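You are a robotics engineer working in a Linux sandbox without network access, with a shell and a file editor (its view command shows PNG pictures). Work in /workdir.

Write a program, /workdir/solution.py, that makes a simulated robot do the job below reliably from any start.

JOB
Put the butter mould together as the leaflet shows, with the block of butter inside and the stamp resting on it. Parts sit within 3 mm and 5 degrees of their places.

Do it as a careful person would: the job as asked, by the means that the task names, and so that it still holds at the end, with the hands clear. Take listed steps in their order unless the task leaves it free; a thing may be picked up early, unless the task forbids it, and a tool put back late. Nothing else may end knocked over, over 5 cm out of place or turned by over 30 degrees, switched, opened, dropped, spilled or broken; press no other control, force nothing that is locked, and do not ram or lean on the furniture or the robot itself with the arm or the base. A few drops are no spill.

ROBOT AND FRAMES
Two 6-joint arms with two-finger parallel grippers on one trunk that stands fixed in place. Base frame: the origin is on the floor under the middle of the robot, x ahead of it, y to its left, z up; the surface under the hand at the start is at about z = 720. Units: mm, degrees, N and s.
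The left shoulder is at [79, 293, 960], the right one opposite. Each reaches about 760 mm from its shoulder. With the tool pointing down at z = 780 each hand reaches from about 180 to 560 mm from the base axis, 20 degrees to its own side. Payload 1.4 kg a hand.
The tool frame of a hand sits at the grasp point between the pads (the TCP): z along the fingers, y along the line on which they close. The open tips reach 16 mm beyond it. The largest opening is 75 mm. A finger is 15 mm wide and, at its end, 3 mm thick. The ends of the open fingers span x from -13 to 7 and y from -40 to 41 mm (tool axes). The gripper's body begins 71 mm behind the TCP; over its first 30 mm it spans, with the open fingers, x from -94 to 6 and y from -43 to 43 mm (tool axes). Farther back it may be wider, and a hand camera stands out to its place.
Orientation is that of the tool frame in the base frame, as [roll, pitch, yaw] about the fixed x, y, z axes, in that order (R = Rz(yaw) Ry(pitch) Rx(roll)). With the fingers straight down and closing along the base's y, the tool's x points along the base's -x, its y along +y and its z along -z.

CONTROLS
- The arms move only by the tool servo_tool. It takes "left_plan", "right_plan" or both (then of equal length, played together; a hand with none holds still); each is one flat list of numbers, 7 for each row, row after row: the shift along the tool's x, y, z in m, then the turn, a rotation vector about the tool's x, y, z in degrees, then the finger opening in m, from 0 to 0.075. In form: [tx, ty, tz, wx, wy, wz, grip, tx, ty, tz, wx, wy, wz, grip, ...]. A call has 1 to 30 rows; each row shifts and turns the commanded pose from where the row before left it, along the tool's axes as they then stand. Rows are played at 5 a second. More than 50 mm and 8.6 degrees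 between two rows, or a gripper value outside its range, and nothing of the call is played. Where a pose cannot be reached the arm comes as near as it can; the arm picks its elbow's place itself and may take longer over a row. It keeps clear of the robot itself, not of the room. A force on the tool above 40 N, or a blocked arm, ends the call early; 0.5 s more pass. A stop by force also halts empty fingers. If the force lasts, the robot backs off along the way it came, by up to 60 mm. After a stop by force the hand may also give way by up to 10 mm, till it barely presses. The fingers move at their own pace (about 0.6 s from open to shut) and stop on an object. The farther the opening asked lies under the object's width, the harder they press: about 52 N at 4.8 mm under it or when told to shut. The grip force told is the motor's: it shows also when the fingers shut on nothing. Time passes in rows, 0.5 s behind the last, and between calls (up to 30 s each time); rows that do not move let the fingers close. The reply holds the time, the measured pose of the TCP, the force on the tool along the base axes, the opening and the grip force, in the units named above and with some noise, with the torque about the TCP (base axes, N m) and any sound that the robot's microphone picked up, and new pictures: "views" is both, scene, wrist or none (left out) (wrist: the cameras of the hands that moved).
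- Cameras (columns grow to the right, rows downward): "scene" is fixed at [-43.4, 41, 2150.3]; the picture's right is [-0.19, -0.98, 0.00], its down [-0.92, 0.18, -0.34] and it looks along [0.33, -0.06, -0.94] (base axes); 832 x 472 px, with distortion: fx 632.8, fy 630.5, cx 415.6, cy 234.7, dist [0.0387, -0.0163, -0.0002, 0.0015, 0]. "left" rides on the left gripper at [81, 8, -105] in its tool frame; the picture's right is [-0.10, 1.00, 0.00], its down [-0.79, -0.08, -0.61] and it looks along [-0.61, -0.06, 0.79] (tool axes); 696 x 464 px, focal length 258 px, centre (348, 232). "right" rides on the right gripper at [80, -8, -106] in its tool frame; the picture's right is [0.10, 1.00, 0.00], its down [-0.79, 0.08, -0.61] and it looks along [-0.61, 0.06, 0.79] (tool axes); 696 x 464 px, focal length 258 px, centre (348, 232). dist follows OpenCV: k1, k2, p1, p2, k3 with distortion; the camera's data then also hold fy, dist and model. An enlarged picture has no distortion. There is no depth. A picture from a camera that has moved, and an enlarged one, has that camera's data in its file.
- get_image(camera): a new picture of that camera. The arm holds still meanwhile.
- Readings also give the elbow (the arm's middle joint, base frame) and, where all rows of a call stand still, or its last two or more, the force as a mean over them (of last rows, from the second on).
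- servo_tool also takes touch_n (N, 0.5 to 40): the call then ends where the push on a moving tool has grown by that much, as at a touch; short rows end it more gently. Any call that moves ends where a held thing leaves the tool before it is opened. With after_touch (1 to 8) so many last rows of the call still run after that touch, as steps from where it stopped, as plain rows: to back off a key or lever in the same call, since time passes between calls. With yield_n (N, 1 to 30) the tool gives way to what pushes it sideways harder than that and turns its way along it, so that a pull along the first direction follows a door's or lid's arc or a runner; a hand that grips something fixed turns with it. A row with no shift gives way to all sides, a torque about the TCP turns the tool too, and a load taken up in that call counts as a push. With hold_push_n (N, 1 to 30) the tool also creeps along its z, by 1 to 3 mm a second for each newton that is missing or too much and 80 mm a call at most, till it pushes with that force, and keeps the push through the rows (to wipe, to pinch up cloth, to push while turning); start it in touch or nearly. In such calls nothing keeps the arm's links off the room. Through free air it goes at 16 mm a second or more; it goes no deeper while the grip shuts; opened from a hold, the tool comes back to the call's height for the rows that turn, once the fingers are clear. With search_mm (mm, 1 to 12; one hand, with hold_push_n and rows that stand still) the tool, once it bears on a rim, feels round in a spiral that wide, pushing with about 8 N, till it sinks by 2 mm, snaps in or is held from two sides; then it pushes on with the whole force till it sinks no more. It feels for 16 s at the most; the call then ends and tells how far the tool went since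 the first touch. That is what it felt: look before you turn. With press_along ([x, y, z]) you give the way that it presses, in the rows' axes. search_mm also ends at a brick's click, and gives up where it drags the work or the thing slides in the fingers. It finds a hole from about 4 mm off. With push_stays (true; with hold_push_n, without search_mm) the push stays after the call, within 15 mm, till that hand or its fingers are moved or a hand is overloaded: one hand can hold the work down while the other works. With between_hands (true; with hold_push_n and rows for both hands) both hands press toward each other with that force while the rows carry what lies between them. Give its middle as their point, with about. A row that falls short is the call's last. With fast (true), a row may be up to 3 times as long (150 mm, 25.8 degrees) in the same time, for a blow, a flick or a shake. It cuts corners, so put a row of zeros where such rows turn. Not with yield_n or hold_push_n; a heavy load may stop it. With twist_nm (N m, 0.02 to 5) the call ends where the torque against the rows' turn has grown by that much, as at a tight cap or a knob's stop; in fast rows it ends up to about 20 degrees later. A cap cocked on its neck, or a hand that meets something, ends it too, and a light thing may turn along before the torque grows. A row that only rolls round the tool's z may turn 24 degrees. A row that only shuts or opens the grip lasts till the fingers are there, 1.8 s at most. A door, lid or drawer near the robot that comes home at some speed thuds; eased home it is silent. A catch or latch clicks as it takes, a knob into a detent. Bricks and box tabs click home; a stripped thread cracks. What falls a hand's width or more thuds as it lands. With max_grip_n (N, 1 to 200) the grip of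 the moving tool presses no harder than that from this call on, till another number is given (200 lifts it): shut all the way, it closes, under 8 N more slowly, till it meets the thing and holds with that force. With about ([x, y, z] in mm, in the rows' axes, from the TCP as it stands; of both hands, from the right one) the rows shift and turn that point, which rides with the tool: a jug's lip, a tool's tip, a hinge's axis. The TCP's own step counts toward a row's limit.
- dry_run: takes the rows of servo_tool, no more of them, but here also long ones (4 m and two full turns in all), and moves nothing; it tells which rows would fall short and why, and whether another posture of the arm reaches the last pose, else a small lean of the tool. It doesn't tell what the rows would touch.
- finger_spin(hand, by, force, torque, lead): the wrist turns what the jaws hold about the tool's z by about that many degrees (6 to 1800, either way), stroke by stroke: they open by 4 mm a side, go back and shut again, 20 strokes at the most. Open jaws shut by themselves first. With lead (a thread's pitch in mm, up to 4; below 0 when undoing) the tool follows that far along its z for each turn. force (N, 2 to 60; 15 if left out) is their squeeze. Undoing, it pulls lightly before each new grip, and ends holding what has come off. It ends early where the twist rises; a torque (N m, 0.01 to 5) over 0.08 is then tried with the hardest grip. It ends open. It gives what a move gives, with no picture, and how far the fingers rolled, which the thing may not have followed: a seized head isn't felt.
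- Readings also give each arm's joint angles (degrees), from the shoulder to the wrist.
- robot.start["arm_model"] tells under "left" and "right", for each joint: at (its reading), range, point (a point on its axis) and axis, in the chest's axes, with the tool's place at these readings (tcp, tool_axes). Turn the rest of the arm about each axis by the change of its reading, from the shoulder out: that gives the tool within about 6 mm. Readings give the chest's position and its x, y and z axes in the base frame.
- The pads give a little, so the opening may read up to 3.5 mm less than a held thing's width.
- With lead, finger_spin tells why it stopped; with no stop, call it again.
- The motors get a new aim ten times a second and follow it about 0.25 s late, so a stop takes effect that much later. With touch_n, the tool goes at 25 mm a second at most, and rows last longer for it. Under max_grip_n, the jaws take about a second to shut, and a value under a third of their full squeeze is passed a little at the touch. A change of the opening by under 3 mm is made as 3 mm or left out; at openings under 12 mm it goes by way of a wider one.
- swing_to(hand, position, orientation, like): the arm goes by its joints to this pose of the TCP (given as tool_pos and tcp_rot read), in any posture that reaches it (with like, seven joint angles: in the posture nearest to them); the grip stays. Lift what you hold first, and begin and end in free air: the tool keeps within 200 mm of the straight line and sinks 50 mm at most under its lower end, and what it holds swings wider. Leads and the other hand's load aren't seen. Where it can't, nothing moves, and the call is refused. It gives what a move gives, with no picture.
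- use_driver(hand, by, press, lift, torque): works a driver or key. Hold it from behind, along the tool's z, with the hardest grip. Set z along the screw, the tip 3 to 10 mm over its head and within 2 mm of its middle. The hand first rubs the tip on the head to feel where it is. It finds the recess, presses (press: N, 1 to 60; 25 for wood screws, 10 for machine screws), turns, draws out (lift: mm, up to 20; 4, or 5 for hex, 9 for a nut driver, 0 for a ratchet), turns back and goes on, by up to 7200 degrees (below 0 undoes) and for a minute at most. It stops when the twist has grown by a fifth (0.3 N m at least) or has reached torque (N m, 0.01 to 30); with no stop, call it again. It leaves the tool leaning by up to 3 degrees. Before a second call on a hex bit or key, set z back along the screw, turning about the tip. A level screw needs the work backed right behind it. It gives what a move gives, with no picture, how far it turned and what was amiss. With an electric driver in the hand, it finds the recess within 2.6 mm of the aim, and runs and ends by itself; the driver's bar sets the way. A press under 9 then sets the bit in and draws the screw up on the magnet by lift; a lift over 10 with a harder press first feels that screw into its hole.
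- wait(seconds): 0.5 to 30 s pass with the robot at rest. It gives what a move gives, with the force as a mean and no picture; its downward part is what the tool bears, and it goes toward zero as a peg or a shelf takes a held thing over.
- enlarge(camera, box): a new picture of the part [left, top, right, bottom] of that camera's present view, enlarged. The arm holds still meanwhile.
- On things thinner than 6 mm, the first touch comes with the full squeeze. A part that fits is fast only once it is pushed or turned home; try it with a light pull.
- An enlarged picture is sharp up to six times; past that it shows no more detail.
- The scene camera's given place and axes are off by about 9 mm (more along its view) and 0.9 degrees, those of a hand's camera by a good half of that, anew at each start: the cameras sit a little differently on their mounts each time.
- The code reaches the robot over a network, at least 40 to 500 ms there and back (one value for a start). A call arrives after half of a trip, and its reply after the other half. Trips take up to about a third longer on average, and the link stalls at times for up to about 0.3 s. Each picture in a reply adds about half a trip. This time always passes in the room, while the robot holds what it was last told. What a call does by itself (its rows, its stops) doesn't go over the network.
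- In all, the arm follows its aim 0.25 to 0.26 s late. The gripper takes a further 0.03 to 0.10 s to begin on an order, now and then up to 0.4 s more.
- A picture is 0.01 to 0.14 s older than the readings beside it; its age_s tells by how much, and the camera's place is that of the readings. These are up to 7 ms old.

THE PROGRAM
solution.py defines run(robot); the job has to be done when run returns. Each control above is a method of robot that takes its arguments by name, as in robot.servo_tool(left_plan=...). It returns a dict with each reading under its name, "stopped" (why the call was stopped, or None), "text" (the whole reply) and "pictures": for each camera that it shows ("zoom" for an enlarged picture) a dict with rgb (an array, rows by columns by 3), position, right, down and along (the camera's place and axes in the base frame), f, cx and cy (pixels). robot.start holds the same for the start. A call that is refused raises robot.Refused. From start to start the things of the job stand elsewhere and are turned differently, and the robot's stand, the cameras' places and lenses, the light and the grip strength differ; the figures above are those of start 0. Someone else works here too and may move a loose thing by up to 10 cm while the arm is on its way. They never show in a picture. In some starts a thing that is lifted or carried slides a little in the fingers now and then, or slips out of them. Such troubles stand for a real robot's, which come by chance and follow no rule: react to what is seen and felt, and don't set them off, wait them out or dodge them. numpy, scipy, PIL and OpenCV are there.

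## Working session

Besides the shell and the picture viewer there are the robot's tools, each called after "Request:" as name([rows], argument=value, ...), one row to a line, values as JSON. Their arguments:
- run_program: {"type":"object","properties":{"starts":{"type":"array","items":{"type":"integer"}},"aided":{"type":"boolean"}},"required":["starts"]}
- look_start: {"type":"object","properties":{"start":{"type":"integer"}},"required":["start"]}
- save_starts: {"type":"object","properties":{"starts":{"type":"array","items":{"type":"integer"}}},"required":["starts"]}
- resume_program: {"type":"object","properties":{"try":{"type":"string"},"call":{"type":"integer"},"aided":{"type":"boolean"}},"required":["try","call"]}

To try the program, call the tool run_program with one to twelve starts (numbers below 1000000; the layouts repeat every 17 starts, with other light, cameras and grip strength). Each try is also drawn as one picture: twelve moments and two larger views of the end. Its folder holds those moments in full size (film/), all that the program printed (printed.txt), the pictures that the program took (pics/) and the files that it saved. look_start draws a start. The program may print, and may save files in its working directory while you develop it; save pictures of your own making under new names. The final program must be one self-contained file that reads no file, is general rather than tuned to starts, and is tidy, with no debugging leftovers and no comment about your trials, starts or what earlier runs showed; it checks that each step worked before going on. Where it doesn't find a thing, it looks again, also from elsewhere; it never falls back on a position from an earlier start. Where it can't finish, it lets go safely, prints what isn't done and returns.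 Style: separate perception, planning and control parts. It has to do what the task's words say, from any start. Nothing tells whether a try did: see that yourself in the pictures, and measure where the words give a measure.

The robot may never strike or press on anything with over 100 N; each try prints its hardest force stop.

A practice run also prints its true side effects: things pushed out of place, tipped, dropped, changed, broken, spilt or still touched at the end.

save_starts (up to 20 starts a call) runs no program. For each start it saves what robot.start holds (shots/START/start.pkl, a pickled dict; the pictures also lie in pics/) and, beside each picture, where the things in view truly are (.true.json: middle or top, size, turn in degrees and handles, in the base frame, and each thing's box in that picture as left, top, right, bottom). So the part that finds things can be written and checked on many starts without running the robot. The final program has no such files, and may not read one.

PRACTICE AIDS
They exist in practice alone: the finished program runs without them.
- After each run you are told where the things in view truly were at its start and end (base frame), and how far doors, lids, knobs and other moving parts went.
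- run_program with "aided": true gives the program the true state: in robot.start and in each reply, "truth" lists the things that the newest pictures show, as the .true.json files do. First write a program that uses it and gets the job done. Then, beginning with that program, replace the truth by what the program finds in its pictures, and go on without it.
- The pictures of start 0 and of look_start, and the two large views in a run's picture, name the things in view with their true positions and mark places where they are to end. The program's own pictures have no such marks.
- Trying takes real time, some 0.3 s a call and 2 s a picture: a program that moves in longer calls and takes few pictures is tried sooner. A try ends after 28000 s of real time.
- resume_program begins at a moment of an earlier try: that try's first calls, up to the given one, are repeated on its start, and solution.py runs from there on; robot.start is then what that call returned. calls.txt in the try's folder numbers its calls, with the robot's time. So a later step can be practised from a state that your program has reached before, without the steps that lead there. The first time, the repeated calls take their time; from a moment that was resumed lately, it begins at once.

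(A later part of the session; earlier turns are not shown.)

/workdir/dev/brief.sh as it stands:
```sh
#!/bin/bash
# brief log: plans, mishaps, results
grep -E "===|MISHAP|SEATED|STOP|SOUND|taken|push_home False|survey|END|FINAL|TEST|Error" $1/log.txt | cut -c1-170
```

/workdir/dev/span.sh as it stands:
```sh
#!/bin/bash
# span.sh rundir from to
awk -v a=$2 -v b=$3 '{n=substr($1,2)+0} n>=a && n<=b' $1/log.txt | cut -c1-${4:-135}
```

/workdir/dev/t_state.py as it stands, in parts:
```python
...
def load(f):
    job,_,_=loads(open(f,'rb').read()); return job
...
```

Request:
run_program(starts=[120,121,122,123,124,125,126,127,128,129,130,131], aided=true)

```text
start 120: the program ran to its end; ended at 743 s after 436 calls; force stops 0; side effects: none; picture: runs/044_start120/film.png
truly, at the start (base frame, mm): butter mould base middle [340.0, 32.0, 731.0], turned -87.0 degrees; grooved side board middle [612.0, 238.0, 763.0], turned -113.0 degrees; dark end board middle [392.0, 238.0, 758.0], turned -106.0 degrees; grooved side board middle [539.0, 269.0, 763.0], turned -113.0 degrees; dark end board middle [409.0, 296.0, 758.0], turned -106.0 degrees; mould hoop middle [683.0, -251.0, 728.0], turned -101.0 degrees; block of cold butter middle [550.0, -99.0, 753.0], turned 169.0 degrees; butter stamp middle [563.0, -417.0, 749.0], turned -105.0 degrees; short board rack middle [400.0, 267.0, 732.0], turned -16.0 degrees; long board rack middle [576.0, 254.0, 732.0], turned -113.0 degrees; butter slab middle [505.0, -96.0, 725.0], turned -104.0 degrees
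truly, at the end (base frame, mm): butter mould base middle [338.0, 32.0, 731.0], turned -86.0 degrees; grooved side board middle [372.0, 35.0, 767.0], turned -86.0 degrees; dark end board middle [341.0, -20.0, 772.0], turned -86.0 degrees; grooved side board middle [305.0, 30.0, 767.0], turned 94.0 degrees; dark end board middle [334.0, 85.0, 772.0], turned -86.0 degrees; mould hoop middle [338.0, 33.0, 794.0], turned -86.0 degrees; block of cold butter middle [337.0, 34.0, 765.0], turned -86.0 degrees; butter stamp middle [337.0, 33.0, 817.0], turned -86.0 degrees; short board rack middle [400.0, 267.0, 732.0], turned -16.0 degrees; long board rack middle [579.0, 253.0, 732.0], turned -114.0 degrees
Planning anew: the side board lies otherwise than thought
Planning anew: the side board left the fingers
Planning anew: the side board left the fingers
The mould is put together.

start 121: the program ran to its end; ended at 1774 s after 800 calls; force stops 0; side effects: bm stamp is still touched; picture: runs/044_start121/film.png
truly, at the start (base frame, mm): butter mould base middle [629.0, -29.0, 731.0], turned -108.0 degrees; grooved side board middle [780.0, 175.0, 763.0], turned -167.0 degrees; dark end board middle [510.0, 117.0, 758.0], turned -97.0 degrees; grooved side board middle [762.0, 253.0, 763.0], turned -167.0 degrees; dark end board middle [517.0, 177.0, 758.0], turned -97.0 degrees; mould hoop middle [401.0, -367.0, 728.0], turned 131.0 degrees; block of cold butter middle [364.0, -94.0, 751.0], turned -41.0 degrees; butter stamp middle [207.0, -198.0, 749.0], turned -137.0 degrees; butter slab middle [328.0, -35.0, 725.0], turned -122.0 degrees; short board rack middle [513.0, 147.0, 732.0], turned -7.0 degrees
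truly, at the end (base frame, mm): butter mould base middle [634.0, -39.0, 731.0], turned -108.0 degrees; grooved side board middle [666.0, -49.0, 767.0], turned -108.0 degrees; dark end board middle [619.0, -89.0, 772.0], turned -108.0 degrees; grooved side board middle [603.0, -29.0, 767.0], turned 72.0 degrees; dark end board middle [650.0, 11.0, 772.0], turned -108.0 degrees; mould hoop middle [635.0, -38.0, 794.0], turned 72.0 degrees; block of cold butter middle [633.0, -40.0, 765.0], turned 72.0 degrees; butter stamp middle [642.0, -47.0, 832.0], turned -105.0 degrees; short board rack middle [513.0, 152.0, 732.0], turned -6.0 degrees; butter mould leaflet middle [785.0, -284.0, 853.0], turned -126.0 degrees; long board rack middle [770.0, 214.0, 732.0], turned -167.0 degrees; butter slab middle [328.0, -35.0, 725.0], turned -122.0 degrees; whey pail middle [494.0, -639.0, 790.0], turned -131.0 degrees
Planning anew: the side board left the fingers
Planning anew: the end board left the fingers
Planning anew: the end board left the fingers
Planning anew: the end board lies otherwise than thought
Planning anew: the end board lies otherwise than thought
Planning anew: the hoop left the fingers
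Planning anew: the butter left the fingers
Planning anew: the butter left the fingers
Planning anew: the stamp left the fingers
ENOUGH

start 122: the program ran to its end; ended at 994 s after 522 calls; force stops 0; side effects: none; picture: runs/044_start122/film.png
truly, at the start (base frame, mm): butter mould base middle [487.0, 50.0, 731.0], turned 173.0 degrees; grooved side board middle [614.0, 312.0, 763.0], turned -104.0 degrees; dark end board middle [384.0, 261.0, 758.0], turned -100.0 degrees; grooved side board middle [537.0, 331.0, 763.0], turned -104.0 degrees; dark end board middle [395.0, 320.0, 758.0], turned -100.0 degrees; mould hoop middle [621.0, -243.0, 728.0], turned 79.0 degrees; block of cold butter middle [367.0, -486.0, 743.0], turned -145.0 degrees; butter stamp middle [561.0, -468.0, 749.0], turned 97.0 degrees; short board rack middle [390.0, 291.0, 732.0], turned -10.0 degrees; butter slab middle [376.0, -220.0, 725.0], turned -88.0 degrees; long board rack middle [575.0, 321.0, 732.0], turned -104.0 degrees
truly, at the end (base frame, mm): butter mould base middle [484.0, 50.0, 731.0], turned 173.0 degrees; grooved side board middle [480.0, 16.0, 767.0], turned 173.0 degrees; dark end board middle [432.0, 56.0, 772.0], turned 173.0 degrees; grooved side board middle [488.0, 83.0, 767.0], turned -7.0 degrees; dark end board middle [536.0, 43.0, 772.0], turned -7.0 degrees; mould hoop middle [485.0, 49.0, 794.0], turned 173.0 degrees; block of cold butter middle [483.0, 50.0, 765.0], turned 174.0 degrees; butter stamp middle [484.0, 50.0, 817.0], turned 173.0 degrees; short board rack middle [391.0, 298.0, 732.0], turned -11.0 degrees; butter slab middle [376.0, -220.0, 725.0], turned -88.0 degrees; long board rack middle [576.0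, 321.0, 732.0], turned -104.0 degrees
Planning anew: the side board lies otherwise than thought
Planning anew: the side board left the fingers
Planning anew: the side board lies otherwise than thought
Planning anew: the end board left the fingers
Planning anew: the hoop left the fingers
Planning anew: the stamp left the fingers
Planning anew: the stamp left the fingers
The mould is put together.

start 123: the program ran to its end; ended at 1055 s after 578 calls; force stops 0; side effects: none; picture: runs/044_start123/film.png
truly, at the start (base frame, mm): butter mould base middle [485.0, 19.0, 731.0], turned 172.0 degrees; grooved side board middle [609.0, 262.0, 763.0], turned -100.0 degrees; dark end board middle [397.0, 165.0, 758.0], turned -58.0 degrees; grooved side board middle [530.0, 275.0, 763.0], turned -100.0 degrees; dark end board middle [366.0, 216.0, 758.0], turned -58.0 degrees; mould hoop middle [553.0, -147.0, 728.0], turned -2.0 degrees; block of cold butter middle [488.0, -282.0, 743.0], turned 58.0 degrees; butter stamp middle [404.0, -434.0, 749.0], turned -43.0 degrees; butter slab middle [397.0, -194.0, 725.0], turned -89.0 degrees; short board rack middle [382.0, 190.0, 732.0], turned 32.0 degrees
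truly, at the end (base frame, mm): butter mould base middle [484.0, 18.0, 731.0], turned 173.0 degrees; grooved side board middle [480.0, -16.0, 767.0], turned 173.0 degrees; dark end board middle [535.0, 10.0, 772.0], turned -8.0 degrees; grooved side board middle [488.0, 51.0, 767.0], turned -7.0 degrees; dark end board middle [432.0, 24.0, 772.0], turned 173.0 degrees; mould hoop middle [484.0, 17.0, 794.0], turned -7.0 degrees; block of cold butter middle [485.0, 16.0, 765.0], turned -8.0 degrees; butter stamp middle [484.0, 19.0, 817.0], turned -7.0 degrees; butter slab middle [397.0, -194.0, 725.0], turned -89.0 degrees; short board rack middle [380.0, 192.0, 732.0], turned 32.0 degrees; long board rack middle [571.0, 269.0, 732.0], turned -100.0 degrees
Planning anew: the side board left the fingers
Planning anew: the side board left the fingers
Planning anew: the left arm has no free way
Planning anew: the hoop left the fingers
Planning anew: the butter is not where it was
Planning anew: the butter left the fingers
Planning anew: the stamp left the fingers
The mould is put together.

start 124: the program ran to its end; ended at 969 s after 549 calls; force stops 0; side effects: none; picture: runs/044_start124/film.png
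truly, at the start (base frame, mm): butter mould base middle [434.0, 125.0, 731.0], turned -170.0 degrees; grooved side board middle [540.0, 369.0, 763.0], turned -62.0 degrees; dark end board middle [358.0, 270.0, 758.0], turned -90.0 degrees; grooved side board middle [470.0, 331.0, 763.0], turned -62.0 degrees; dark end board middle [358.0, 330.0, 758.0], turned -90.0 degrees; mould hoop middle [562.0, -239.0, 728.0], turned 94.0 degrees; block of cold butter middle [492.0, -31.0, 743.0], turned -79.0 degrees; butter stamp middle [400.0, -344.0, 749.0], turned 103.0 degrees; short board rack middle [358.0, 300.0, 732.0], turned 0.0 degrees; butter slab middle [381.0, -191.0, 725.0], turned -85.0 degrees; long board rack middle [505.0, 350.0, 732.0], turned -62.0 degrees
truly, at the end (base frame, mm): butter mould base middle [432.0, 124.0, 731.0], turned -170.0 degrees; grooved side board middle [426.0, 157.0, 767.0], turned 10.0 degrees; dark end board middle [483.0, 134.0, 772.0], turned -170.0 degrees; grooved side board middle [437.0, 91.0, 767.0], turned -170.0 degrees; dark end board middle [380.0, 115.0, 772.0], turned -170.0 degrees; mould hoop middle [432.0, 124.0, 794.0], turned -170.0 degrees; butter stamp middle [431.0, 124.0, 817.0], turned -170.0 degrees; short board rack middle [358.0, 301.0, 732.0], turned 0.0 degrees; long board rack middle [504.0, 350.0, 732.0], turned -61.0 degrees; butter slab middle [381.0, -191.0, 725.0], turned -85.0 degrees
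Planning anew: the side board left the fingers
Planning anew: the side board lies otherwise than thought
Planning anew: the end board left the fingers
Planning anew: the hoop left the fingers
Planning anew: the butter left the fingers
Planning anew: the stamp is not where it was
Planning anew: the stamp left the fingers
The mould is put together.

start 125: the program ran to its end; ended at 1298 s after 648 calls; force stops 0; side effects: none; picture: runs/044_start125/film.png
truly, at the start (base frame, mm): butter mould base middle [443.0, 58.0, 731.0], turned 149.0 degrees; grooved side board middle [688.0, 313.0, 763.0], turned -77.0 degrees; dark end board middle [322.0, 254.0, 758.0], turned -93.0 degrees; grooved side board middle [610.0, 295.0, 763.0], turned -77.0 degrees; dark end board middle [325.0, 314.0, 758.0], turned -93.0 degrees; mould hoop middle [344.0, -379.0, 728.0], turned -69.0 degrees; block of cold butter middle [590.0, -128.0, 743.0], turned 140.0 degrees; butter stamp middle [550.0, -258.0, 749.0], turned 62.0 degrees; short board rack middle [323.0, 284.0, 732.0], turned -3.0 degrees; butter slab middle [349.0, -198.0, 725.0], turned -93.0 degrees; long board rack middle [649.0, 304.0, 732.0], turned -77.0 degrees
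truly, at the end (base frame, mm): butter mould base middle [442.0, 56.0, 731.0], turned 148.0 degrees; grooved side board middle [459.0, 85.0, 767.0], turned -32.0 degrees; dark end board middle [397.0, 85.0, 772.0], turned 149.0 degrees; grooved side board middle [424.0, 28.0, 767.0], turned 148.0 degrees; dark end board middle [486.0, 30.0, 772.0], turned 149.0 degrees; mould hoop middle [441.0, 57.0, 794.0], turned -32.0 degrees; block of cold butter middle [440.0, 56.0, 765.0], turned 148.0 degrees; butter stamp middle [441.0, 55.0, 817.0], turned 149.0 degrees; short board rack middle [324.0, 283.0, 732.0], turned -2.0 degrees; butter slab middle [349.0, -198.0, 725.0], turned -93.0 degrees; long board rack middle [645.0, 309.0, 732.0], turned -77.0 degrees
Planning anew: the side board lies otherwise than thought
Planning anew: the side board left the fingers
Planning anew: the left arm has no free way
Planning anew: the end board left the fingers
Planning anew: the end board left the fingers
Planning anew: the hoop left the fingers
Planning anew: the butter left the fingers
Planning anew: the stamp left the fingers
The mould is put together.

start 126: the program ran to its end; ended at 1160 s after 613 calls; force stops 0; side effects: bm butter was dropped, not set down; picture: runs/044_start126/film.png
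truly, at the start (base frame, mm): butter mould base middle [468.0, 63.0, 731.0], turned -171.0 degrees; grooved side board middle [651.0, 295.0, 763.0], turned -89.0 degrees; dark end board middle [477.0, 329.0, 758.0], turned -79.0 degrees; grooved side board middle [571.0, 294.0, 763.0], turned -89.0 degrees; dark end board middle [466.0, 388.0, 758.0], turned -79.0 degrees; mould hoop middle [585.0, -289.0, 728.0], turned 155.0 degrees; block of cold butter middle [531.0, -152.0, 743.0], turned -11.0 degrees; butter stamp middle [366.0, -318.0, 749.0], turned -63.0 degrees; short board rack middle [471.0, 358.0, 732.0], turned 11.0 degrees; butter slab middle [381.0, -160.0, 725.0], turned -89.0 degrees; long board rack middle [611.0, 294.0, 732.0], turned -89.0 degrees
truly, at the end (base frame, mm): butter mould base middle [453.0, 32.0, 731.0], turned -172.0 degrees; grooved side board middle [457.0, -1.0, 767.0], turned -172.0 degrees; dark end board middle [504.0, 38.0, 772.0], turned -172.0 degrees; grooved side board middle [448.0, 65.0, 767.0], turned 8.0 degrees; dark end board middle [401.0, 24.0, 772.0], turned -172.0 degrees; mould hoop middle [452.0, 32.0, 794.0], turned -172.0 degrees; block of cold butter middle [452.0, 32.0, 765.0], turned 8.0 degrees; butter stamp middle [451.0, 33.0, 817.0], turned 8.0 degrees; short board rack middle [471.0, 358.0, 732.0], turned 11.0 degrees; butter slab middle [378.0, -161.0, 725.0], turned -89.0 degrees; long board rack middle [606.0, 297.0, 732.0], turned -87.0 degrees
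Planning anew: the side board left the fingers
Planning anew: the hoop left the fingers
Planning anew: the right arm was stopped: stopped in row 6 (right hand): the held thing left the tool; the commanded pose is now the measured one
Planning anew: the butter left the fingers
Planning anew: the butter is not where it was
Planning anew: the butter left the fingers
Planning anew: the stamp left the fingers
The mould is put together.

start 127: the program ran to its end; ended at 1105 s after 585 calls; force stops 0; side effects: none; picture: runs/044_start127/film.png
truly, at the start (base frame, mm): butter mould base middle [520.0, -124.0, 731.0], turned -4.0 degrees; grooved side board middle [676.0, 82.0, 763.0], turned -95.0 degrees; dark end board middle [442.0, 158.0, 758.0], turned -121.0 degrees; grooved side board middle [596.0, 89.0, 763.0], turned -95.0 degrees; dark end board middle [473.0, 210.0, 758.0], turned -121.0 degrees; mould hoop middle [586.0, -418.0, 728.0], turned 45.0 degrees; block of cold butter middle [340.0, -141.0, 743.0], turned -116.0 degrees; butter stamp middle [350.0, -525.0, 749.0], turned -88.0 degrees; butter slab middle [378.0, -327.0, 725.0], turned -94.0 degrees; short board rack middle [458.0, 184.0, 732.0], turned -31.0 degrees; long board rack middle [636.0, 86.0, 732.0], turned -95.0 degrees
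truly, at the end (base frame, mm): butter mould base middle [515.0, -122.0, 731.0], turned -4.0 degrees; grooved side board middle [517.0, -89.0, 767.0], turned -4.0 degrees; dark end board middle [462.0, -120.0, 772.0], turned 176.0 degrees; grooved side board middle [512.0, -156.0, 767.0], turned 176.0 degrees; dark end board middle [567.0, -126.0, 772.0], turned -4.0 degrees; mould hoop middle [515.0, -123.0, 794.0], turned 176.0 degrees; block of cold butter middle [516.0, -122.0, 765.0], turned 176.0 degrees; butter stamp middle [515.0, -121.0, 817.0], turned -4.0 degrees; butter slab middle [378.0, -327.0, 725.0], turned -94.0 degrees; short board rack middle [458.0, 184.0, 732.0], turned -31.0 degrees
Planning anew: the hoop has moved
Planning anew: the stamp left the fingers
The mould is put together.

start 128: the program ran to its end; ended at 788 s after 443 calls; force stops 0; side effects: none; picture: runs/044_start128/film.png
truly, at the start (base frame, mm): butter mould base middle [534.0, -118.0, 731.0], turned -110.0 degrees; grooved side board middle [551.0, 132.0, 763.0], turned -101.0 degrees; dark end board middle [332.0, 141.0, 758.0], turned -76.0 degrees; grooved side board middle [472.0, 147.0, 763.0], turned -101.0 degrees; dark end board middle [318.0, 199.0, 758.0], turned -76.0 degrees; mould hoop middle [548.0, -475.0, 728.0], turned 31.0 degrees; block of cold butter middle [298.0, -286.0, 749.0], turned -85.0 degrees; butter stamp middle [364.0, -500.0, 749.0], turned 52.0 degrees; butter slab middle [368.0, -358.0, 725.0], turned -94.0 degrees; short board rack middle [325.0, 170.0, 732.0], turned 14.0 degrees; long board rack middle [511.0, 140.0, 732.0], turned -101.0 degrees; butter mould leaflet middle [786.0, -114.0,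 853.0], turned -82.0 degrees
truly, at the end (base frame, mm): butter mould base middle [415.0, -75.0, 731.0], turned -116.0 degrees; grooved side board middle [445.0, -90.0, 767.0], turned -116.0 degrees; dark end board middle [393.0, -122.0, 772.0], turned -116.0 degrees; grooved side board middle [385.0, -60.0, 767.0], turned 64.0 degrees; dark end board middle [438.0, -29.0, 772.0], turned -116.0 degrees; mould hoop middle [415.0, -76.0, 794.0], turned 64.0 degrees; block of cold butter middle [415.0, -75.0, 765.0], turned 65.0 degrees; butter stamp middle [414.0, -76.0, 817.0], turned -116.0 degrees; butter slab middle [368.0, -358.0, 725.0], turned -94.0 degrees; short board rack middle [325.0, 166.0, 732.0], turned 14.0 degrees; long board rack middle [515.0, 138.0, 732.0], turned -101.0 degrees
Planning anew: the side board lies otherwise than thought
Planning anew: the side board left the fingers
Planning anew: the hoop left the fingers
Planning anew: the stamp left the fingers
The mould is put together.

start 129: the program ran to its end; ended at 1149 s after 509 calls; force stops 0; side effects: bm side1 was dropped, not set down; bm side0 was dropped, not set down; bm butter was dropped, not set down; picture: runs/044_start129/film.png
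truly, at the start (base frame, mm): butter mould base middle [456.0, 2.0, 731.0], turned -119.0 degrees; grooved side board middle [535.0, 302.0, 763.0], turned -85.0 degrees; dark end board middle [351.0, 225.0, 758.0], turned -82.0 degrees; grooved side board middle [455.0, 296.0, 763.0], turned -85.0 degrees; dark end board middle [343.0, 284.0, 758.0], turned -82.0 degrees; mould hoop middle [490.0, -351.0, 728.0], turned 87.0 degrees; block of cold butter middle [346.0, -190.0, 753.0], turned 8.0 degrees; butter stamp middle [300.0, -522.0, 749.0], turned -165.0 degrees; short board rack middle [347.0, 255.0, 732.0], turned 8.0 degrees; long board rack middle [495.0, 299.0, 732.0], turned -85.0 degrees; butter slab middle [337.0, -236.0, 725.0], turned -89.0 degrees
truly, at the end (base frame, mm): butter mould base middle [455.0, 3.0, 731.0], turned -119.0 degrees; grooved side board middle [314.0, -403.0, 755.0], turned -173.0 degrees; dark end board middle [361.0, -360.0, 752.0], turned -173.0 degrees; grooved side board middle [304.0, -330.0, 755.0], turned 7.0 degrees; dark end board middle [257.0, -374.0, 752.0], turned -173.0 degrees; mould hoop middle [309.0, -369.0, 782.0], turned 7.0 degrees; block of cold butter middle [284.0, -412.0, 813.0], turned 39.0 degrees; butter stamp middle [300.0, -522.0, 749.0], turned -165.0 degrees; short board rack middle [347.0, 254.0, 732.0], turned 9.0 degrees; butter slab middle [337.0, -236.0, 725.0], turned -88.0 degrees; long board rack middle [495.0, 299.0, 732.0], turned -85.0 degrees
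Planning anew: the side board lies otherwise than thought
Planning anew: the end board left the fingers
Planning anew: the hoop left the fingers
Planning anew: the butter left the fingers
Planning anew: the base is nowhere to be seen
Planning anew: the base is nowhere to be seen
Planning anew: the base is nowhere to be seen
Planning anew: the base is nowhere to be seen
Not in place: butter, stamp

start 130: the program ran to its end; ended at 1020 s after 558 calls; force stops 0; side effects: none; picture: runs/044_start130/film.png
truly, at the start (base frame, mm): butter mould base middle [530.0, -119.0, 731.0], turned -121.0 degrees; grooved side board middle [691.0, 196.0, 763.0], turned -68.0 degrees; dark end board middle [497.0, 142.0, 758.0], turned -91.0 degrees; grooved side board middle [617.0, 165.0, 763.0], turned -68.0 degrees; dark end board middle [498.0, 202.0, 758.0], turned -91.0 degrees; mould hoop middle [605.0, -445.0, 728.0], turned -83.0 degrees; block of cold butter middle [359.0, -274.0, 743.0], turned 88.0 degrees; butter stamp middle [475.0, -516.0, 749.0], turned -91.0 degrees; butter slab middle [444.0, -338.0, 725.0], turned -92.0 degrees; short board rack middle [498.0, 172.0, 732.0], turned -1.0 degrees
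truly, at the end (base frame, mm): butter mould base middle [451.0, -88.0, 731.0], turned -108.0 degrees; grooved side board middle [482.0, -98.0, 767.0], turned -108.0 degrees; dark end board middle [466.0, -38.0, 772.0], turned -108.0 degrees; grooved side board middle [419.0, -77.0, 767.0], turned 72.0 degrees; dark end board middle [434.0, -137.0, 772.0], turned -108.0 degrees; mould hoop middle [451.0, -87.0, 794.0], turned -108.0 degrees; block of cold butter middle [449.0, -89.0, 765.0], turned 72.0 degrees; butter stamp middle [451.0, -89.0, 817.0], turned -108.0 degrees; butter slab middle [444.0, -338.0, 725.0], turned -92.0 degrees; short board rack middle [498.0, 171.0, 732.0], turned -1.0 degrees
Planning anew: the side board lies otherwise than thought
Planning anew: the side board left the fingers
Planning anew: the side board left the fingers
Planning anew: the hoop left the fingers
Planning anew: the stamp left the fingers
The mould is put together.

start 131: the program ran to its end; ended at 1168 s after 685 calls; force stops 0; side effects: none; picture: runs/044_start131/film.png
truly, at the start (base frame, mm): butter mould base middle [511.0, -216.0, 731.0], turned 89.0 degrees; grooved side board middle [538.0, 210.0, 763.0], turned -101.0 degrees; dark end board middle [317.0, 173.0, 758.0], turned -58.0 degrees; grooved side board middle [460.0, 226.0, 763.0], turned -101.0 degrees; dark end board middle [285.0, 224.0, 758.0], turned -58.0 degrees; mould hoop middle [502.0, -475.0, 728.0], turned 33.0 degrees; block of cold butter middle [261.0, -68.0, 743.0], turned -81.0 degrees; butter stamp middle [286.0, -512.0, 749.0], turned -78.0 degrees; butter slab middle [283.0, -234.0, 725.0], turned -96.0 degrees; short board rack middle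 [301.0, 198.0, 732.0], turned 32.0 degrees; long board rack middle [499.0, 218.0, 732.0], turned -101.0 degrees; butter mould leaflet middle [738.0, -27.0, 853.0], turned -94.0 degrees
truly, at the end (base frame, mm): butter mould base middle [508.0, -216.0, 731.0], turned 87.0 degrees; grooved side board middle [474.0, -214.0, 767.0], turned 87.0 degrees; dark end board middle [505.0, -268.0, 772.0], turned -93.0 degrees; grooved side board middle [541.0, -217.0, 767.0], turned -93.0 degrees; dark end board middle [510.0, -164.0, 772.0], turned -93.0 degrees; mould hoop middle [508.0, -216.0, 794.0], turned 87.0 degrees; block of cold butter middle [508.0, -217.0, 765.0], turned -93.0 degrees; butter stamp middle [507.0, -217.0, 817.0], turned 87.0 degrees; butter slab middle [283.0, -234.0, 725.0], turned -96.0 degrees; short board rack middle [300.0, 199.0, 732.0], turned 33.0 degrees; long board rack middle [500.0, 217.0, 732.0], turned -101.0 degrees
Planning anew: the side board left the fingers
Planning anew: the side board left the fingers
Planning anew: the end board left the fingers
Planning anew: the end board left the fingers
Planning anew: the end board left the fingers
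Planning anew: the hoop left the fingers
Planning anew: the butter left the fingers
Planning anew: the stamp left the fingers
The mould is put together.
```

```bash
cd /workdir; sh dev/brief.sh runs/044_start129 | tail -40 | head -24; echo; sh dev/brief.sh runs/044_start126 | tail -32
```

```text
[341 605s]  survey 196 lost ['base', 'butter']
[346 627s]  survey 203 lost ['base', 'butter']
[351 648s]  survey 210 lost ['base', 'butter']
[352 665s] SOUND [('heard', 'thud')]
[356 670s]  survey 216 lost ['base', 'butter']
[365 688s]  survey 230 lost ['base', 'butter']
[376 707s]  survey 248 lost ['base', 'butter']
[376 707s] MISHAP the base is nowhere to be seen in _advance
[383 724s]  survey 260 lost ['base']
[387 740s]  survey 266 lost ['base']
[392 760s]  survey 272 lost ['base']
[397 775s]  survey 278 lost ['base']
[402 793s]  survey 284 lost ['base']
[407 816s]  survey 290 lost ['base']
[412 835s]  survey 296 lost ['base']
[417 850s]  survey 302 lost ['base']
[422 864s]  survey 308 lost ['base']
[422 864s] MISHAP the base is nowhere to be seen in _advance
[426 876s]  survey 314 lost ['base']
[430 887s]  survey 320 lost ['base']
[435 901s]  survey 326 lost ['base']
[440 915s]  survey 332 lost ['base']
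[445 933s]  survey 338 lost ['base']
[450 955s]  survey 344 lost ['base']

[338 674s]  SEATED hoop
[338 674s] === PLAN butter right cost 7.7 [  6.7  -0.   45.4  90.   -0.  155.9] SEAT [0. 0.]
[359 711s] STOP servo_tool stopped in row 3 (right hand): the held thing left the tool; the commanded pose is now the measured one []
[360 714s] STOP servo_tool stopped in row 6 (right hand): the held thing left the tool; the commanded pose is now the measured one []
[360 714s] MISHAP the right arm was stopped: stopped in row 6 (right hand): the held thing left the tool; the commanded pose is now the measured one in take
[362 723s] MISHAP the butter left the fingers in travel
[369 724s]  survey 226 lost []
[369 724s] === PLAN butter right cost 3.8 [ -4.9   0.   49.6   0.  -20.    0. ] SEAT [0. 0.]
[381 749s] STOP servo_tool stopped in row 3 (right hand): the held thing left the tool; the commanded pose is now the measured one []
[383 752s]  taken, width 48.6 N 2.2 in hand [ 2.9  0.1  0.2  0.  -1.   0.1]
[422 821s]  > push_home False
[463 897s] MISHAP the butter is not where it was in _feel_along
[465 909s] SOUND [('heard', 'thud')]
[465 909s] MISHAP the butter left the fingers in travel
[472 910s]  survey 284 lost []
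[472 910s] === PLAN butter right cost 3.8 [ -4.9   0.   49.6   0.  -20.    0. ] SEAT [0. 0.]
[486 938s]  taken, width 48.6 N 2.7 in hand [ 0.8  0.   0.1  0.  -1.   0.1]
[512 975s]  SEATED butter
[512 975s] === PLAN stamp right cost 0.4 [  4.9  -0.   52.6  31.3  -0.  177.3] SEAT [0. 0.]
[526 998s]  taken, width 28.7 N 51.0 in hand [-0.6 -0.1  0.4 -0.1 -0.2 -0.1]
[526 998s] TEST DROP at row 12 of 19
[528 1003s] SOUND [('heard', 'thud')]
[529 1005s] MISHAP the stamp left the fingers in travel
[537 1012s]  survey 320 lost []
[537 1012s] === PLAN stamp right cost 0.4 [  4.9  -0.   52.6  31.3  -0.  177.3] SEAT [0. 0.]
[549 1039s]  taken, width 28.7 N 50.9 in hand [ 0.1  0.  -0.5  0.  -0.1 -0.1]
[584 1099s]  SEATED stamp
[584 1099s] === PLAN long rack left cost 3.9 [ 25.  -40.   29.5   0.    0.  180. ] TABLE [617.6 294.9] [26.5 34.6] z
[603 1140s]  taken, width 27.6 N 9.9 in hand [ 0.9  0.  -3.6 -0.  -0.2  0. ]
[608 1151s] === PLAN None
[613 1158s] FINAL S[  0.6  33.2 767. ]0 S[  0.4 -33.4 767. ]180 E[-51.3   1.2 772. ]0 E[ 52.6   0.7 772. ]0 H[  1.   -0.1 794. ]0 Bu[  1.   -0.1 765. ]180 St[  1.8  -1.3 
[613 1158s] END real 2208 s cpu 159 s
```

View /workdir/runs/044_start129/film.png

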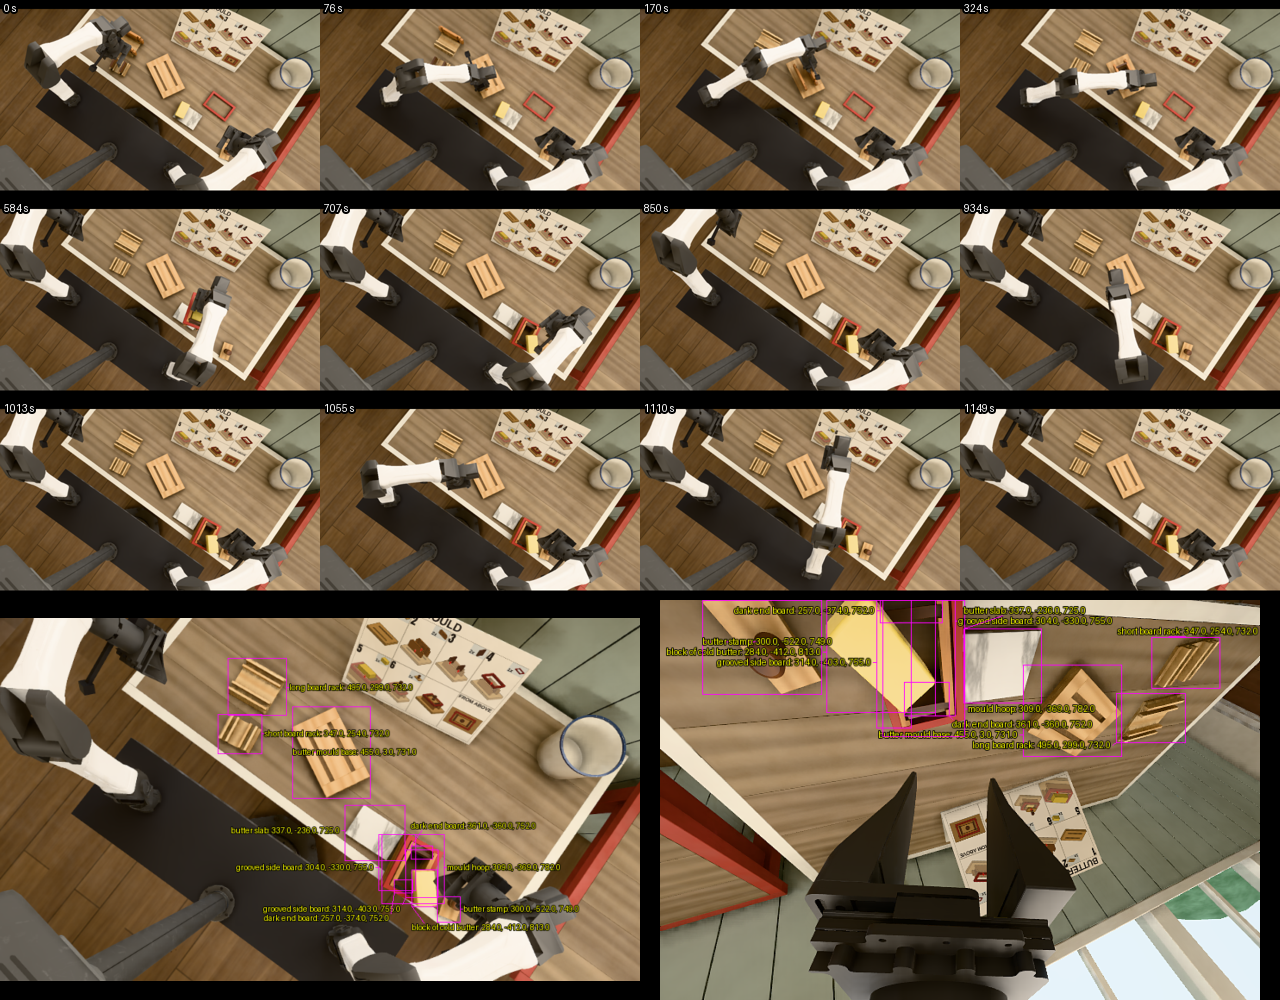

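```bash
cd /workdir; grep -n "PLAN butter" runs/044_start129/log.txt | head -3; sh dev/span.sh runs/044_start129 300 342 | cut -c1-200 | head -50; sed -n 322,336p runs/044_start129/calls.txt | cut -c1-220
```

```text
280:[271 458s] === PLAN butter right cost 2.2 [ -4.    0.   50.4   0.  -10.    0. ] SEAT [0. 0.]
[300 503s]    look 160 r B=- S=0.92 S=0.95 E=- E=0.76 H=0.86 Bu=0.99 B(-5,2,-0) Bu<1,1,-1>
[300 503s]   REL [ 0.4  0.5 58.1  0.4  0.3 -0.1] base [449.8   4.6] 62.2
[300 503s]  > _feel_along
[302 506s]    look 161 l B=0.73 S=0.98 S=0.97 E=0.85 E=- H=0.98 Bu=0.87 B(-5,2,-0) Bu<-0,-1,0>
[303 506s]    look 162 r B=- S=0.93 S=0.94 E=- E=0.82 H=0.79 Bu=0.99 B(-5,2,-0) Bu<1,1,-1>
[303 506s]   REL [ 0.5  0.4 51.4 -0.5  0.  -0.1] base [449.8   4.6] 62.2
[303 506s]  > _feel_along
[305 509s]    look 163 l B=0.76 S=0.99 S=0.94 E=0.91 E=- H=0.99 Bu=0.97 B(-5,2,-0) Bu<1,-1,0>
[306 509s]    look 164 r B=- S=0.97 S=0.87 E=- E=0.76 H=0.96 Bu=1.00 B(-5,1,-0) Bu<0,0,-0>
[306 509s]   REL [-2.8  3.1 32.5  0.2  0.4  0.3] base [449.9   4.5] 62.1
[306 509s]  > _feel_along
[308 511s]    look 165 l B=0.74 S=0.99 S=0.96 E=0.91 E=- H=1.00 Bu=0.96 B(-5,2,-0) Bu<0,-1,-0>
[309 511s]    look 166 r B=- S=0.94 S=0.88 E=1.00 E=0.76 H=0.83 Bu=1.00 B(-5,2,-0) Bu<0,0,-1>
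[309 511s]   REL [-2.5  2.7 24.9  0.1  0.   0.3] base [449.8   4.5] 62.1
[309 511s]  > push_home True
[309 511s]  > _centre
[319 532s]    look 167 l B=0.76 S=1.00 S=0.96 E=1.00 E=1.00 H=0.99 Bu=0.91 B(-5,2,-0) Bu<-0,-1,-0>
[320 532s]    look 168 r B=- S=0.97 S=0.94 E=1.00 E=0.68 H=0.98 Bu=0.87 B(-5,2,-0) Bu<-0,-0,-0>
[320 532s]   REL [-2.  -0.1 18.6  0.5  1.2  0.1] base [449.8   4.5] 62.2
[321 536s] MISHAP the butter left the fingers in _centre
[321 536s]  > rise
[321 536s]  > rise
[327 547s]    look 169 s B=1.00 LR=0.84 S=0.95 S=0.58 SR=0.91 E=0.35 E=0.39 H=0.60 Lf=0.99 St=0.59 Sl=1.00 B(-5,2,-0) Sl(-2,-1,-0)
[327 547s]    look 170 l B=0.77 LR=0.88 S=0.49 S=0.45 SR=0.90 E=0.37 E=0.60 H=0.45 Lf=0.77 St=0.87 Sl=0.84 B(-5,2,-0) Sl(-2,-1,-0)
[327 547s]    look 171 r B=0.55 LR=0.97 S=0.57 S=0.48 SR=0.98 E=0.47 E=0.37 H=0.49 Lf=0.71 St=0.83 Sl=0.41 B(-5,5,-0) Sl(-1,-0,-0)
[327 547s]    look 172 r B=0.55 LR=0.95 S=0.46 S=0.46 SR=0.69 E=0.36 E=0.43 H=0.44 Lf=0.63 St=0.86 Sl=0.36 B(-5,2,-0) Sl(-1,-1,-0)
[327 547s]  find base False   
[327 547s]  find butter False   
[327 547s]      ratings Ts0 Ts0 Ts0 Ts0 Ts0 Ts0 Ts0 Ts0
[327 547s]  survey 175 lost ['base', 'butter']
[331 564s]  find base False   
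[331 564s]    look 176 s LR=0.82 SR=0.89 Lf=0.99 St=0.60 Sl=1.00 LR(-11,3,-0) Sl(-2,-1,-0)
[331 564s]    look 177 l LR=0.93 SR=0.98 Lf=0.93 St=- Sl=0.98 LR(-11,3,-0) Sl(-2,-1,-0)
[331 564s]    look 178 r LR=0.96 SR=0.71 Lf=0.67 St=0.83 Sl=0.40 LR(-11,3,-0) Sl(-1,-1,-0)
[331 564s]    look 179 r LR=0.96 SR=0.69 Lf=0.68 St=0.83 Sl=0.38 LR(-11,3,-0) Sl(-1,-1,-0)
[331 564s]  find base False   
[331 564s]  find butter False   
[331 564s]      ratings Ts0 Ts0 Ts0 Ts0 Ts0 Ts0 Ts0 Ts0
[331 564s]  survey 182 lost ['base', 'butter']
[336 584s]  find base False   
[336 584s]    look 183 s LR=0.83 SR=0.91 Lf=0.99 St=0.80 Sl=0.94 LR(-11,3,-0) Sl(-2,-1,-0)
[336 584s]    look 184 l LR=0.92 SR=0.90 Lf=0.80 St=0.76 Sl=0.84 LR(-11,3,-0) Sl(-2,-1,-0)
[336 584s]    look 185 r LR=0.47 SR=0.49 Lf=1.00 St=0.00 Sl=0.45 LR(-11,3,-0) Sl(-2,-1,-0)
[336 584s]    look 186 r LR=0.50 SR=0.49 Lf=1.00 St=0.00 Sl=0.43 LR(-11,3,-0) Sl(-2,-1,-0)
[336 584s]  find base False   
[336 584s]  find butter False   
[336 584s]      ratings Tr0 Tr0 Tr0 Tr0 Tr43 Tr41 Tr37 Tr0
[336 584s]  survey 189 lost ['base', 'butter']
[341 605s]  find base False   
[341 605s]    look 190 s LR=0.83 SR=- Lf=0.99 St=0.83 Sl=1.00 LR(-11,3,-0) Sl(-2,-1,-0)
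322 540.2 s servo_tool
323 545.9 s servo_tool
324 546.7 s swing_to
325 546.8 s get_image
326 547.2 s get_image
327 547.6 s get_image
328 564.2 s servo_tool
329 564.3 s get_image
330 564.7 s get_image
331 565.1 s get_image
332 580.5 s servo_tool
333 583.5 s servo_tool
334 583.6 s get_image
335 584.0 s get_image
336 584.4 s get_image
```

```bash
cd /workdir; sh dev/span.sh runs/044_start126 350 466 | cut -c1-170 | grep -v "look" ; sed -n 354,364p runs/044_start126/calls.txt | cut -c1-220
```

```text
[359 711s] STOP servo_tool stopped in row 3 (right hand): the held thing left the tool; the commanded pose is now the measured one []
[360 714s] STOP servo_tool stopped in row 6 (right hand): the held thing left the tool; the commanded pose is now the measured one []
[360 714s] MISHAP the right arm was stopped: stopped in row 6 (right hand): the held thing left the tool; the commanded pose is now the
[360 714s]  > rise
[360 714s]  > rise
[362 723s] MISHAP the butter left the fingers in travel
[362 723s]  > rise
[362 723s]  > rise
[369 724s]  find butter True [ 400.4 -449.   720. ] -35 tilt 0 (15,2,-0)
[369 724s]      ratings s0 Tr86
[369 724s]  survey 226 lost []
[369 724s] === PLAN butter right cost 3.8 [ -4.9   0.   49.6   0.  -20.    0. ] SEAT [0. 0.]
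[381 749s] STOP servo_tool stopped in row 3 (right hand): the held thing left the tool; the commanded pose is now the measured one []
[383 752s]  taken, width 48.6 N 2.2 in hand [ 2.9  0.1  0.2  0.  -1.   0.1]
[383 752s]  > deliver
[386 758s]   REL [-6.6  2.2 82.5 -0.5  1.1  0.7] base [464.6  34.8] -172.0
[386 758s]  > _land
[391 765s]   REL [ 0.4  0.9 73.6 -0.5  0.2  0. ] base [464.8  34.9] -172.0
[402 786s]   REL [ 0.1  0.5 54.3  0.1  0.6  0.3] base [464.7  34.8] -172.0
[411 802s]   REL [ 2.  -2.1 58.  -0.6 -0.1 -0.9] base [464.8  34.8] -171.9
[419 815s]   REL [-5.2  0.4 58.6 -0.1  7.3 -0.1] base [464.7  34.7] -171.9
[419 815s]  > _feel_along
[422 821s]   REL [-11.2  -2.   50.9  -0.4  14.6  -0.4] base [464.9  34.7] -171.7
[422 821s]  > push_home False
[425 825s]   REL [-12.8  -3.2  92.5  -0.8  14.8  -0.5] base [465.2  33.5] -171.9
[425 825s]  > _land
[431 839s]   REL [-2.6 -0.1 70.3  0.4  2.7  0.6] base [464.7  34.2] -172.0
[436 847s]   REL [-5.1 -1.3 57.3 -0.4  6.7 -0.4] base [464.7  34.3] -172.0
[445 865s]   REL [-10.5   1.6  53.5  -0.4  12.4   0.5] base [464.7  34.4] -172.0
[457 890s]   REL [-7.3 -0.7 54.1 -0.7 11.9 -0.2] base [464.7  34.4] -171.9
[457 890s]  > _feel_along
[460 897s]   REL [ 2.5 -3.9 43.6 -1.3  2.5 -0.9] base [463.9  34.7] -172.0
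[463 897s] MISHAP the butter is not where it was in _feel_along
[463 897s]  > rise
[463 897s]  > rise
[465 909s] SOUND [('heard', 'thud')]
[465 909s] MISHAP the butter left the fingers in travel
[465 909s]  > rise
[465 909s]  > rise
354 703.8 s servo_tool
355 705.5 s servo_tool
356 707.5 s servo_tool
357 709.5 s servo_tool
358 709.8 s enlarge
359 711.3 s servo_tool
360 713.6 s servo_tool
361 718.1 s servo_tool
362 723.0 s servo_tool
363 723.9 s swing_to
364 724.1 s get_image
```

```bash
cd /workdir; for d in runs/03[0-9]_* runs/04*; do [ -f $d/log.txt ] && grep -H "taken, width 4[4-9]" $d/log.txt | sed 's/runs.//; s/.log.txt//; s/in hand.*//' ; done | awk '{print $1,$5,$7}' | column -c 200; grep -l "dent\|spoil" runs/*/*.txt | head; ls dev
```

```text
_lib.py
all_detect.sh
all_plan.sh
attempts.py
basic.py
brief.sh
build.py
colours.py
drops.py
ed.py
fall.py
fallback_034.py
fallback_039.py
fallen.pkl
fingers.py
fingers2.py
harness.py
kb.py
kin.py
kp.py
lay.png
lay.py
laydraw.py
layouts.py
m1.png
m2.png
meas1.py
measure.py
mont.py
moves.py
offline.py
resume.sh
seated_stats.py
span.sh
t8.py
t_base.py
t_body.py
t_cal.py
t_cand.py
t_detect.py
t_fall.py
t_fallen.py
t_find.py
t_find2.py
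t_grip.py
t_grip2.py
t_hand.py
t_ins.py
t_leaf.py
t_leaf2.py
t_plan.py
t_prec.py
t_prec2.py
t_prec3.py
t_recon.py
t_state.py
t_survey.py
t_way.py
t_way2.py
t_weak.py
truth.py
x_fric.py
x_joint.py
x_stiff.pybash: column: command not found
```

```bash
cd /workdir; cat > /tmp/m.py <<'EOF'
import pickle,sys,numpy as np
np.set_printoptions(precision=2,suppress=True,linewidth=220)
M=pickle.load(open(sys.argv[1]+'/moves.pkl','rb'))
for m in M:
    if int(sys.argv[2])<=m.get('call',0)<=int(sys.argv[3]):
        print(m['call'],m['by'][-1][:9].ljust(9),int(m['free']),'want',m['path'][-1]-m['q0'],'err',m['q']-m['path'][-1],'lead',m['aim']-m['q'],m['width'])
EOF
python3 /tmp/m.py runs/044_start129 284 322
```

```text
284 _glide    0 want [-0.   -4.04 -1.83  5.86  0.   -0.  ] err [ 0.04  0.53  0.5  -0.07  0.1   0.05] lead [-0.09 -2.11 -1.36  0.59 -0.13 -0.26] 48.5
286 travel    1 want [ 18.73  38.02 -85.21  47.03  -3.51 -33.91] err [-0.05  0.89  0.66 -0.3  -0.41 -0.03] lead [ 0.3   0.65 -1.52  0.81 -0.38 -0.87] 48.5
289 _settle   1 want [ 0.25  0.13  1.35 -2.07  0.73  0.31] err [-0.23  1.   -0.09  0.07  0.18 -0.01] lead [ 0.5  -3.17  0.61 -1.01  0.93  0.5 ] 48.5
290 _settle   1 want [ 0.23 -0.62 -2.9   2.55 -0.18  0.01] err [-0.08  0.49 -0.84  0.58 -0.08  0.08] lead [ 0.56 -3.63 -0.26  0.1  -0.42  0.41] 48.5
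291 _settle   1 want [ 0.08 -0.87  3.84 -3.2   0.08 -0.08] err [ 0.04  0.28 -0.44  0.18 -0.07  0.1 ] lead [ 0.48 -3.67  1.13 -1.29 -0.43  0.4 ] 48.5
294 _settle   0 want [ 0.02 -0.43  3.25 -2.87  0.35  0.08] err [-0.02 -0.09  0.25  0.06 -0.07  0.02] lead [ 0.48 -3.31  0.65 -1.26  1.    0.3 ] 48.5
295 _settle   1 want [ 0.01  0.49 -3.29  2.58  0.07 -0.03] err [ 0.01 -0.23  1.96 -1.19 -0.08 -0.02] lead [ 0.46  1.06 -2.33  1.38  0.95  0.35] 48.5
296 _settle   0 want [-0.01  0.12  0.53 -1.19  0.08  0.02] err [ 0.06  0.93 -0.56  0.43 -0.08  0.05] lead [ 0.41  0.24  1.34 -1.44  0.94  0.28] 48.5
297 _settle   1 want [-0.1  -0.51 -2.52  2.23  0.07 -0.09] err [-0.16  0.09 -0.96  0.71 -0.07 -0.02] lead [ 0.02 -3.59 -0.34  0.09  0.93  0.39] 48.5
298 _settle   0 want [ 0.16 -0.23  3.5  -3.11  0.07  0.02] err [ 0.06 -0.44  0.93 -0.59 -0.01  0.09] lead [ 0.46 -3.09 -0.09 -0.54  0.88  0.28] 48.5
301 _feel_alo 0 want [ 0.05 -0.99  3.48 -2.97  0.24 -0.12] err [-0.03 -0.19  0.37  0.07 -0.23  0.08] lead [ 0.44 -3.33  0.47 -1.19  1.16  0.32] 48.5
304 _feel_alo 0 want [-0.28  0.53  1.67 -2.01 -0.52 -0.26] err [ 0.    0.43  0.77 -0.68 -0.1  -0.24] lead [-0.14  0.62  0.07 -0.45 -0.39 -0.62] 48.5
307 _feel_alo 0 want [-0.21  0.69 -0.11 -1.05 -0.01  0.13] err [ 0.18  0.46  0.05  0.5  -0.03 -0.21] lead [-0.32  0.59  0.14 -1.63 -0.36 -0.55] 48.4
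310 _settle   0 want [-0.16  1.14 -2.17  0.98  0.07  0.16] err [ 0.13  0.09 -0.11  0.51 -0.08  0.07] lead [-0.27  0.98  0.95 -1.64 -0.35  0.43] 48.5
311 _settle   1 want [-0.22  0.01 -2.36  1.87  0.07 -0.16] err [ 0.22  0.91 -0.39  0.17 -0.06 -0.14] lead [-0.36  0.05 -0.59  0.36 -0.36 -0.72] 48.5
312 _settle   0 want [-0.22 -0.59  2.04 -2.15  0.06  0.14] err [-0.03  0.54 -0.87  1.16 -0.54 -0.28] lead [-0.31  0.53  1.76 -2.34  0.12 -0.59] 48.5
313 _settle   1 want [-0.02 -0.54 -1.42  1.13  0.53  0.23] err [-0.04 -0.24  0.52 -0.45 -0.34 -0.13] lead [-0.25 -3.31 -1.38  0.9   1.28  0.64] 48.5
314 _settle   0 want [ 0.04  0.56  1.16 -1.54  0.34  0.13] err [ 0.04  0.24  0.97 -0.52  0.26 -0.11] lead [-0.33  0.85 -0.14 -0.54  0.98  0.48] 48.4
315 _settle   1 want [ 0.07 -0.23 -3.27  2.8  -0.25  0.22] err [ 0.18 -0.09  0.52 -0.45 -0.02  0.07] lead [ 0.32 -3.35 -1.51  1.07 -0.2   0.44] 48.5
316 _settle   0 want [-0.18  0.39  1.19 -1.55  0.02 -0.07] err [-0.05  0.25  1.04 -0.53  0.03  0.19] lead [-0.28  0.84 -0.27 -0.4  -0.24  0.32] 48.4
317 _settle   1 want [ 0.09 -0.3  -3.24  2.77 -0.02 -0.15] err [ 0.16 -0.03 -0.47  0.44 -0.02  0.04] lead [ 0.35 -3.42 -0.64  0.33 -0.16 -0.91] 48.5
318 _settle   0 want [-0.16  0.31  2.2  -2.46  0.02 -0.04] err [-0.11  0.2   1.19 -0.57 -0.09 -0.26] lead [-0.23  0.89 -0.36 -0.48 -0.08 -0.57] 48.4
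321 _settle   0 want [ 0.09 -1.71  3.26 -2.81 -0.    0.22] err [0.25 0.1  0.16 0.14 0.03 0.11] lead [ 0.26  0.98  0.67 -1.2  -0.11  0.39] 47.9
322 _glide    0 want [  0.     0.56 -19.11  18.55   0.     0.  ] err [-0.09  0.88  1.93 -1.15  0.02 -0.08] lead [ 0.34  0.21 -2.94  1.77 -0.13  0.47] 47.9
```

```bash
cd /workdir; for d in runs/02[5-9]_* runs/03[0-9]_* runs/04*; do [ -f $d/log.txt ] && grep -H "taken, width 4[4-9]" $d/log.txt | sed 's/runs.//; s/.log.txt//; s/in hand.*//' ; done | awk '{printf "%s %s %s | ", substr($1,1,12),$5,$7} END{print ""}'; cat dev/t_grip2.py | head -60; grep -l "t_grip\|bite" runs/*/printed.txt | head; ls runs | head -60 | tr '\n' ' '
```

```text
037_start45: 48.4 3.0 | 037_start45: 48.4 3.0 | 037_start46: 47.5 5.7 | 037_start47: 47.9 4.7 | 038_start50: 47.7 5.2 | 039_start103 47.8 4.8 | 039_start104 47.6 5.6 | 039_start105 47.5 6.0 | 039_start106 47.6 6.6 | 039_start107 47.5 5.8 | 039_start108 48.6 3.2 | 039_start109 47.5 5.8 | 039_start110 48.6 2.9 | 039_start111 47.6 5.1 | 039_start113 48.4 2.6 | 039_start114 48.5 2.7 | 039_start115 47.5 5.1 | 044_start120 48.4 3.0 | 044_start121 47.6 5.1 | 044_start121 44.4 2.9 | 044_start121 48.6 2.6 | 044_start121 48.6 2.7 | 044_start122 47.5 5.9 | 044_start123 48.5 2.5 | 044_start123 47.6 5.2 | 044_start124 47.5 6.4 | 044_start124 48.5 3.2 | 044_start124 48.5 3.2 | 044_start125 47.3 5.9 | 044_start125 47.6 5.6 | 044_start126 48.6 2.2 | 044_start126 48.6 2.7 | 044_start127 48.6 2.6 | 044_start128 47.6 6.0 | 044_start129 48.6 2.2 | 044_start130 48.4 2.8 | 044_start131 47.6 5.9 | 044_start131 48.6 2.4 | 
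import numpy as np
def run(robot):
    def rows(*ops,**k):
        r=robot.servo_tool(right_plan=[x for op in ops for x in (0,0,0,0,0,0,op/1000)],**k)
        return r['right_grip_width']
    def grid(): 
        d=[rows(op)-op for op in (75,71,67,63,60,57)]; return '%+.2f'%((max(d)+min(d))/2)
    print('start',grid())
    for k in range(2):
        a=rows(40.3+k*0.4,max_grip_n=3); rows(75,max_grip_n=200); g=grid()
        print(a,g,'shut',rows(0),grid())
    rows(0,75); print('one call',grid())
    rows(5,75); print('via 5',grid())
runs/004_start5/printed.txt
runs/008_start12/printed.txt
002_start1 003_start6 004_start5 005_start5 006_start5 007_start5 008_start12 009_start12 009_start27 009_start5 010_start27 011_start5 012_start17 012_start18 012_start19 012_start20 012_start21 012_start22 012_start23 012_start24 012_start25 012_start26 012_start27 012_start28 013_start29 013_start30 013_start31 013_start32 013_start33 014_start1 015_start0 015_start2 015_start3 015_start5 015_start6 015_start9 016_start2 017_start2 018_start2 019_start0 020_start2 021_start0 021_start17 021_start34 021_start51 021_start68 022_start0 022_start10 022_start2 022_start3 022_start4 022_start7 022_start8 022_start9 023_start1 023_start10 023_start11 023_start2 023_start3 023_start5 
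```

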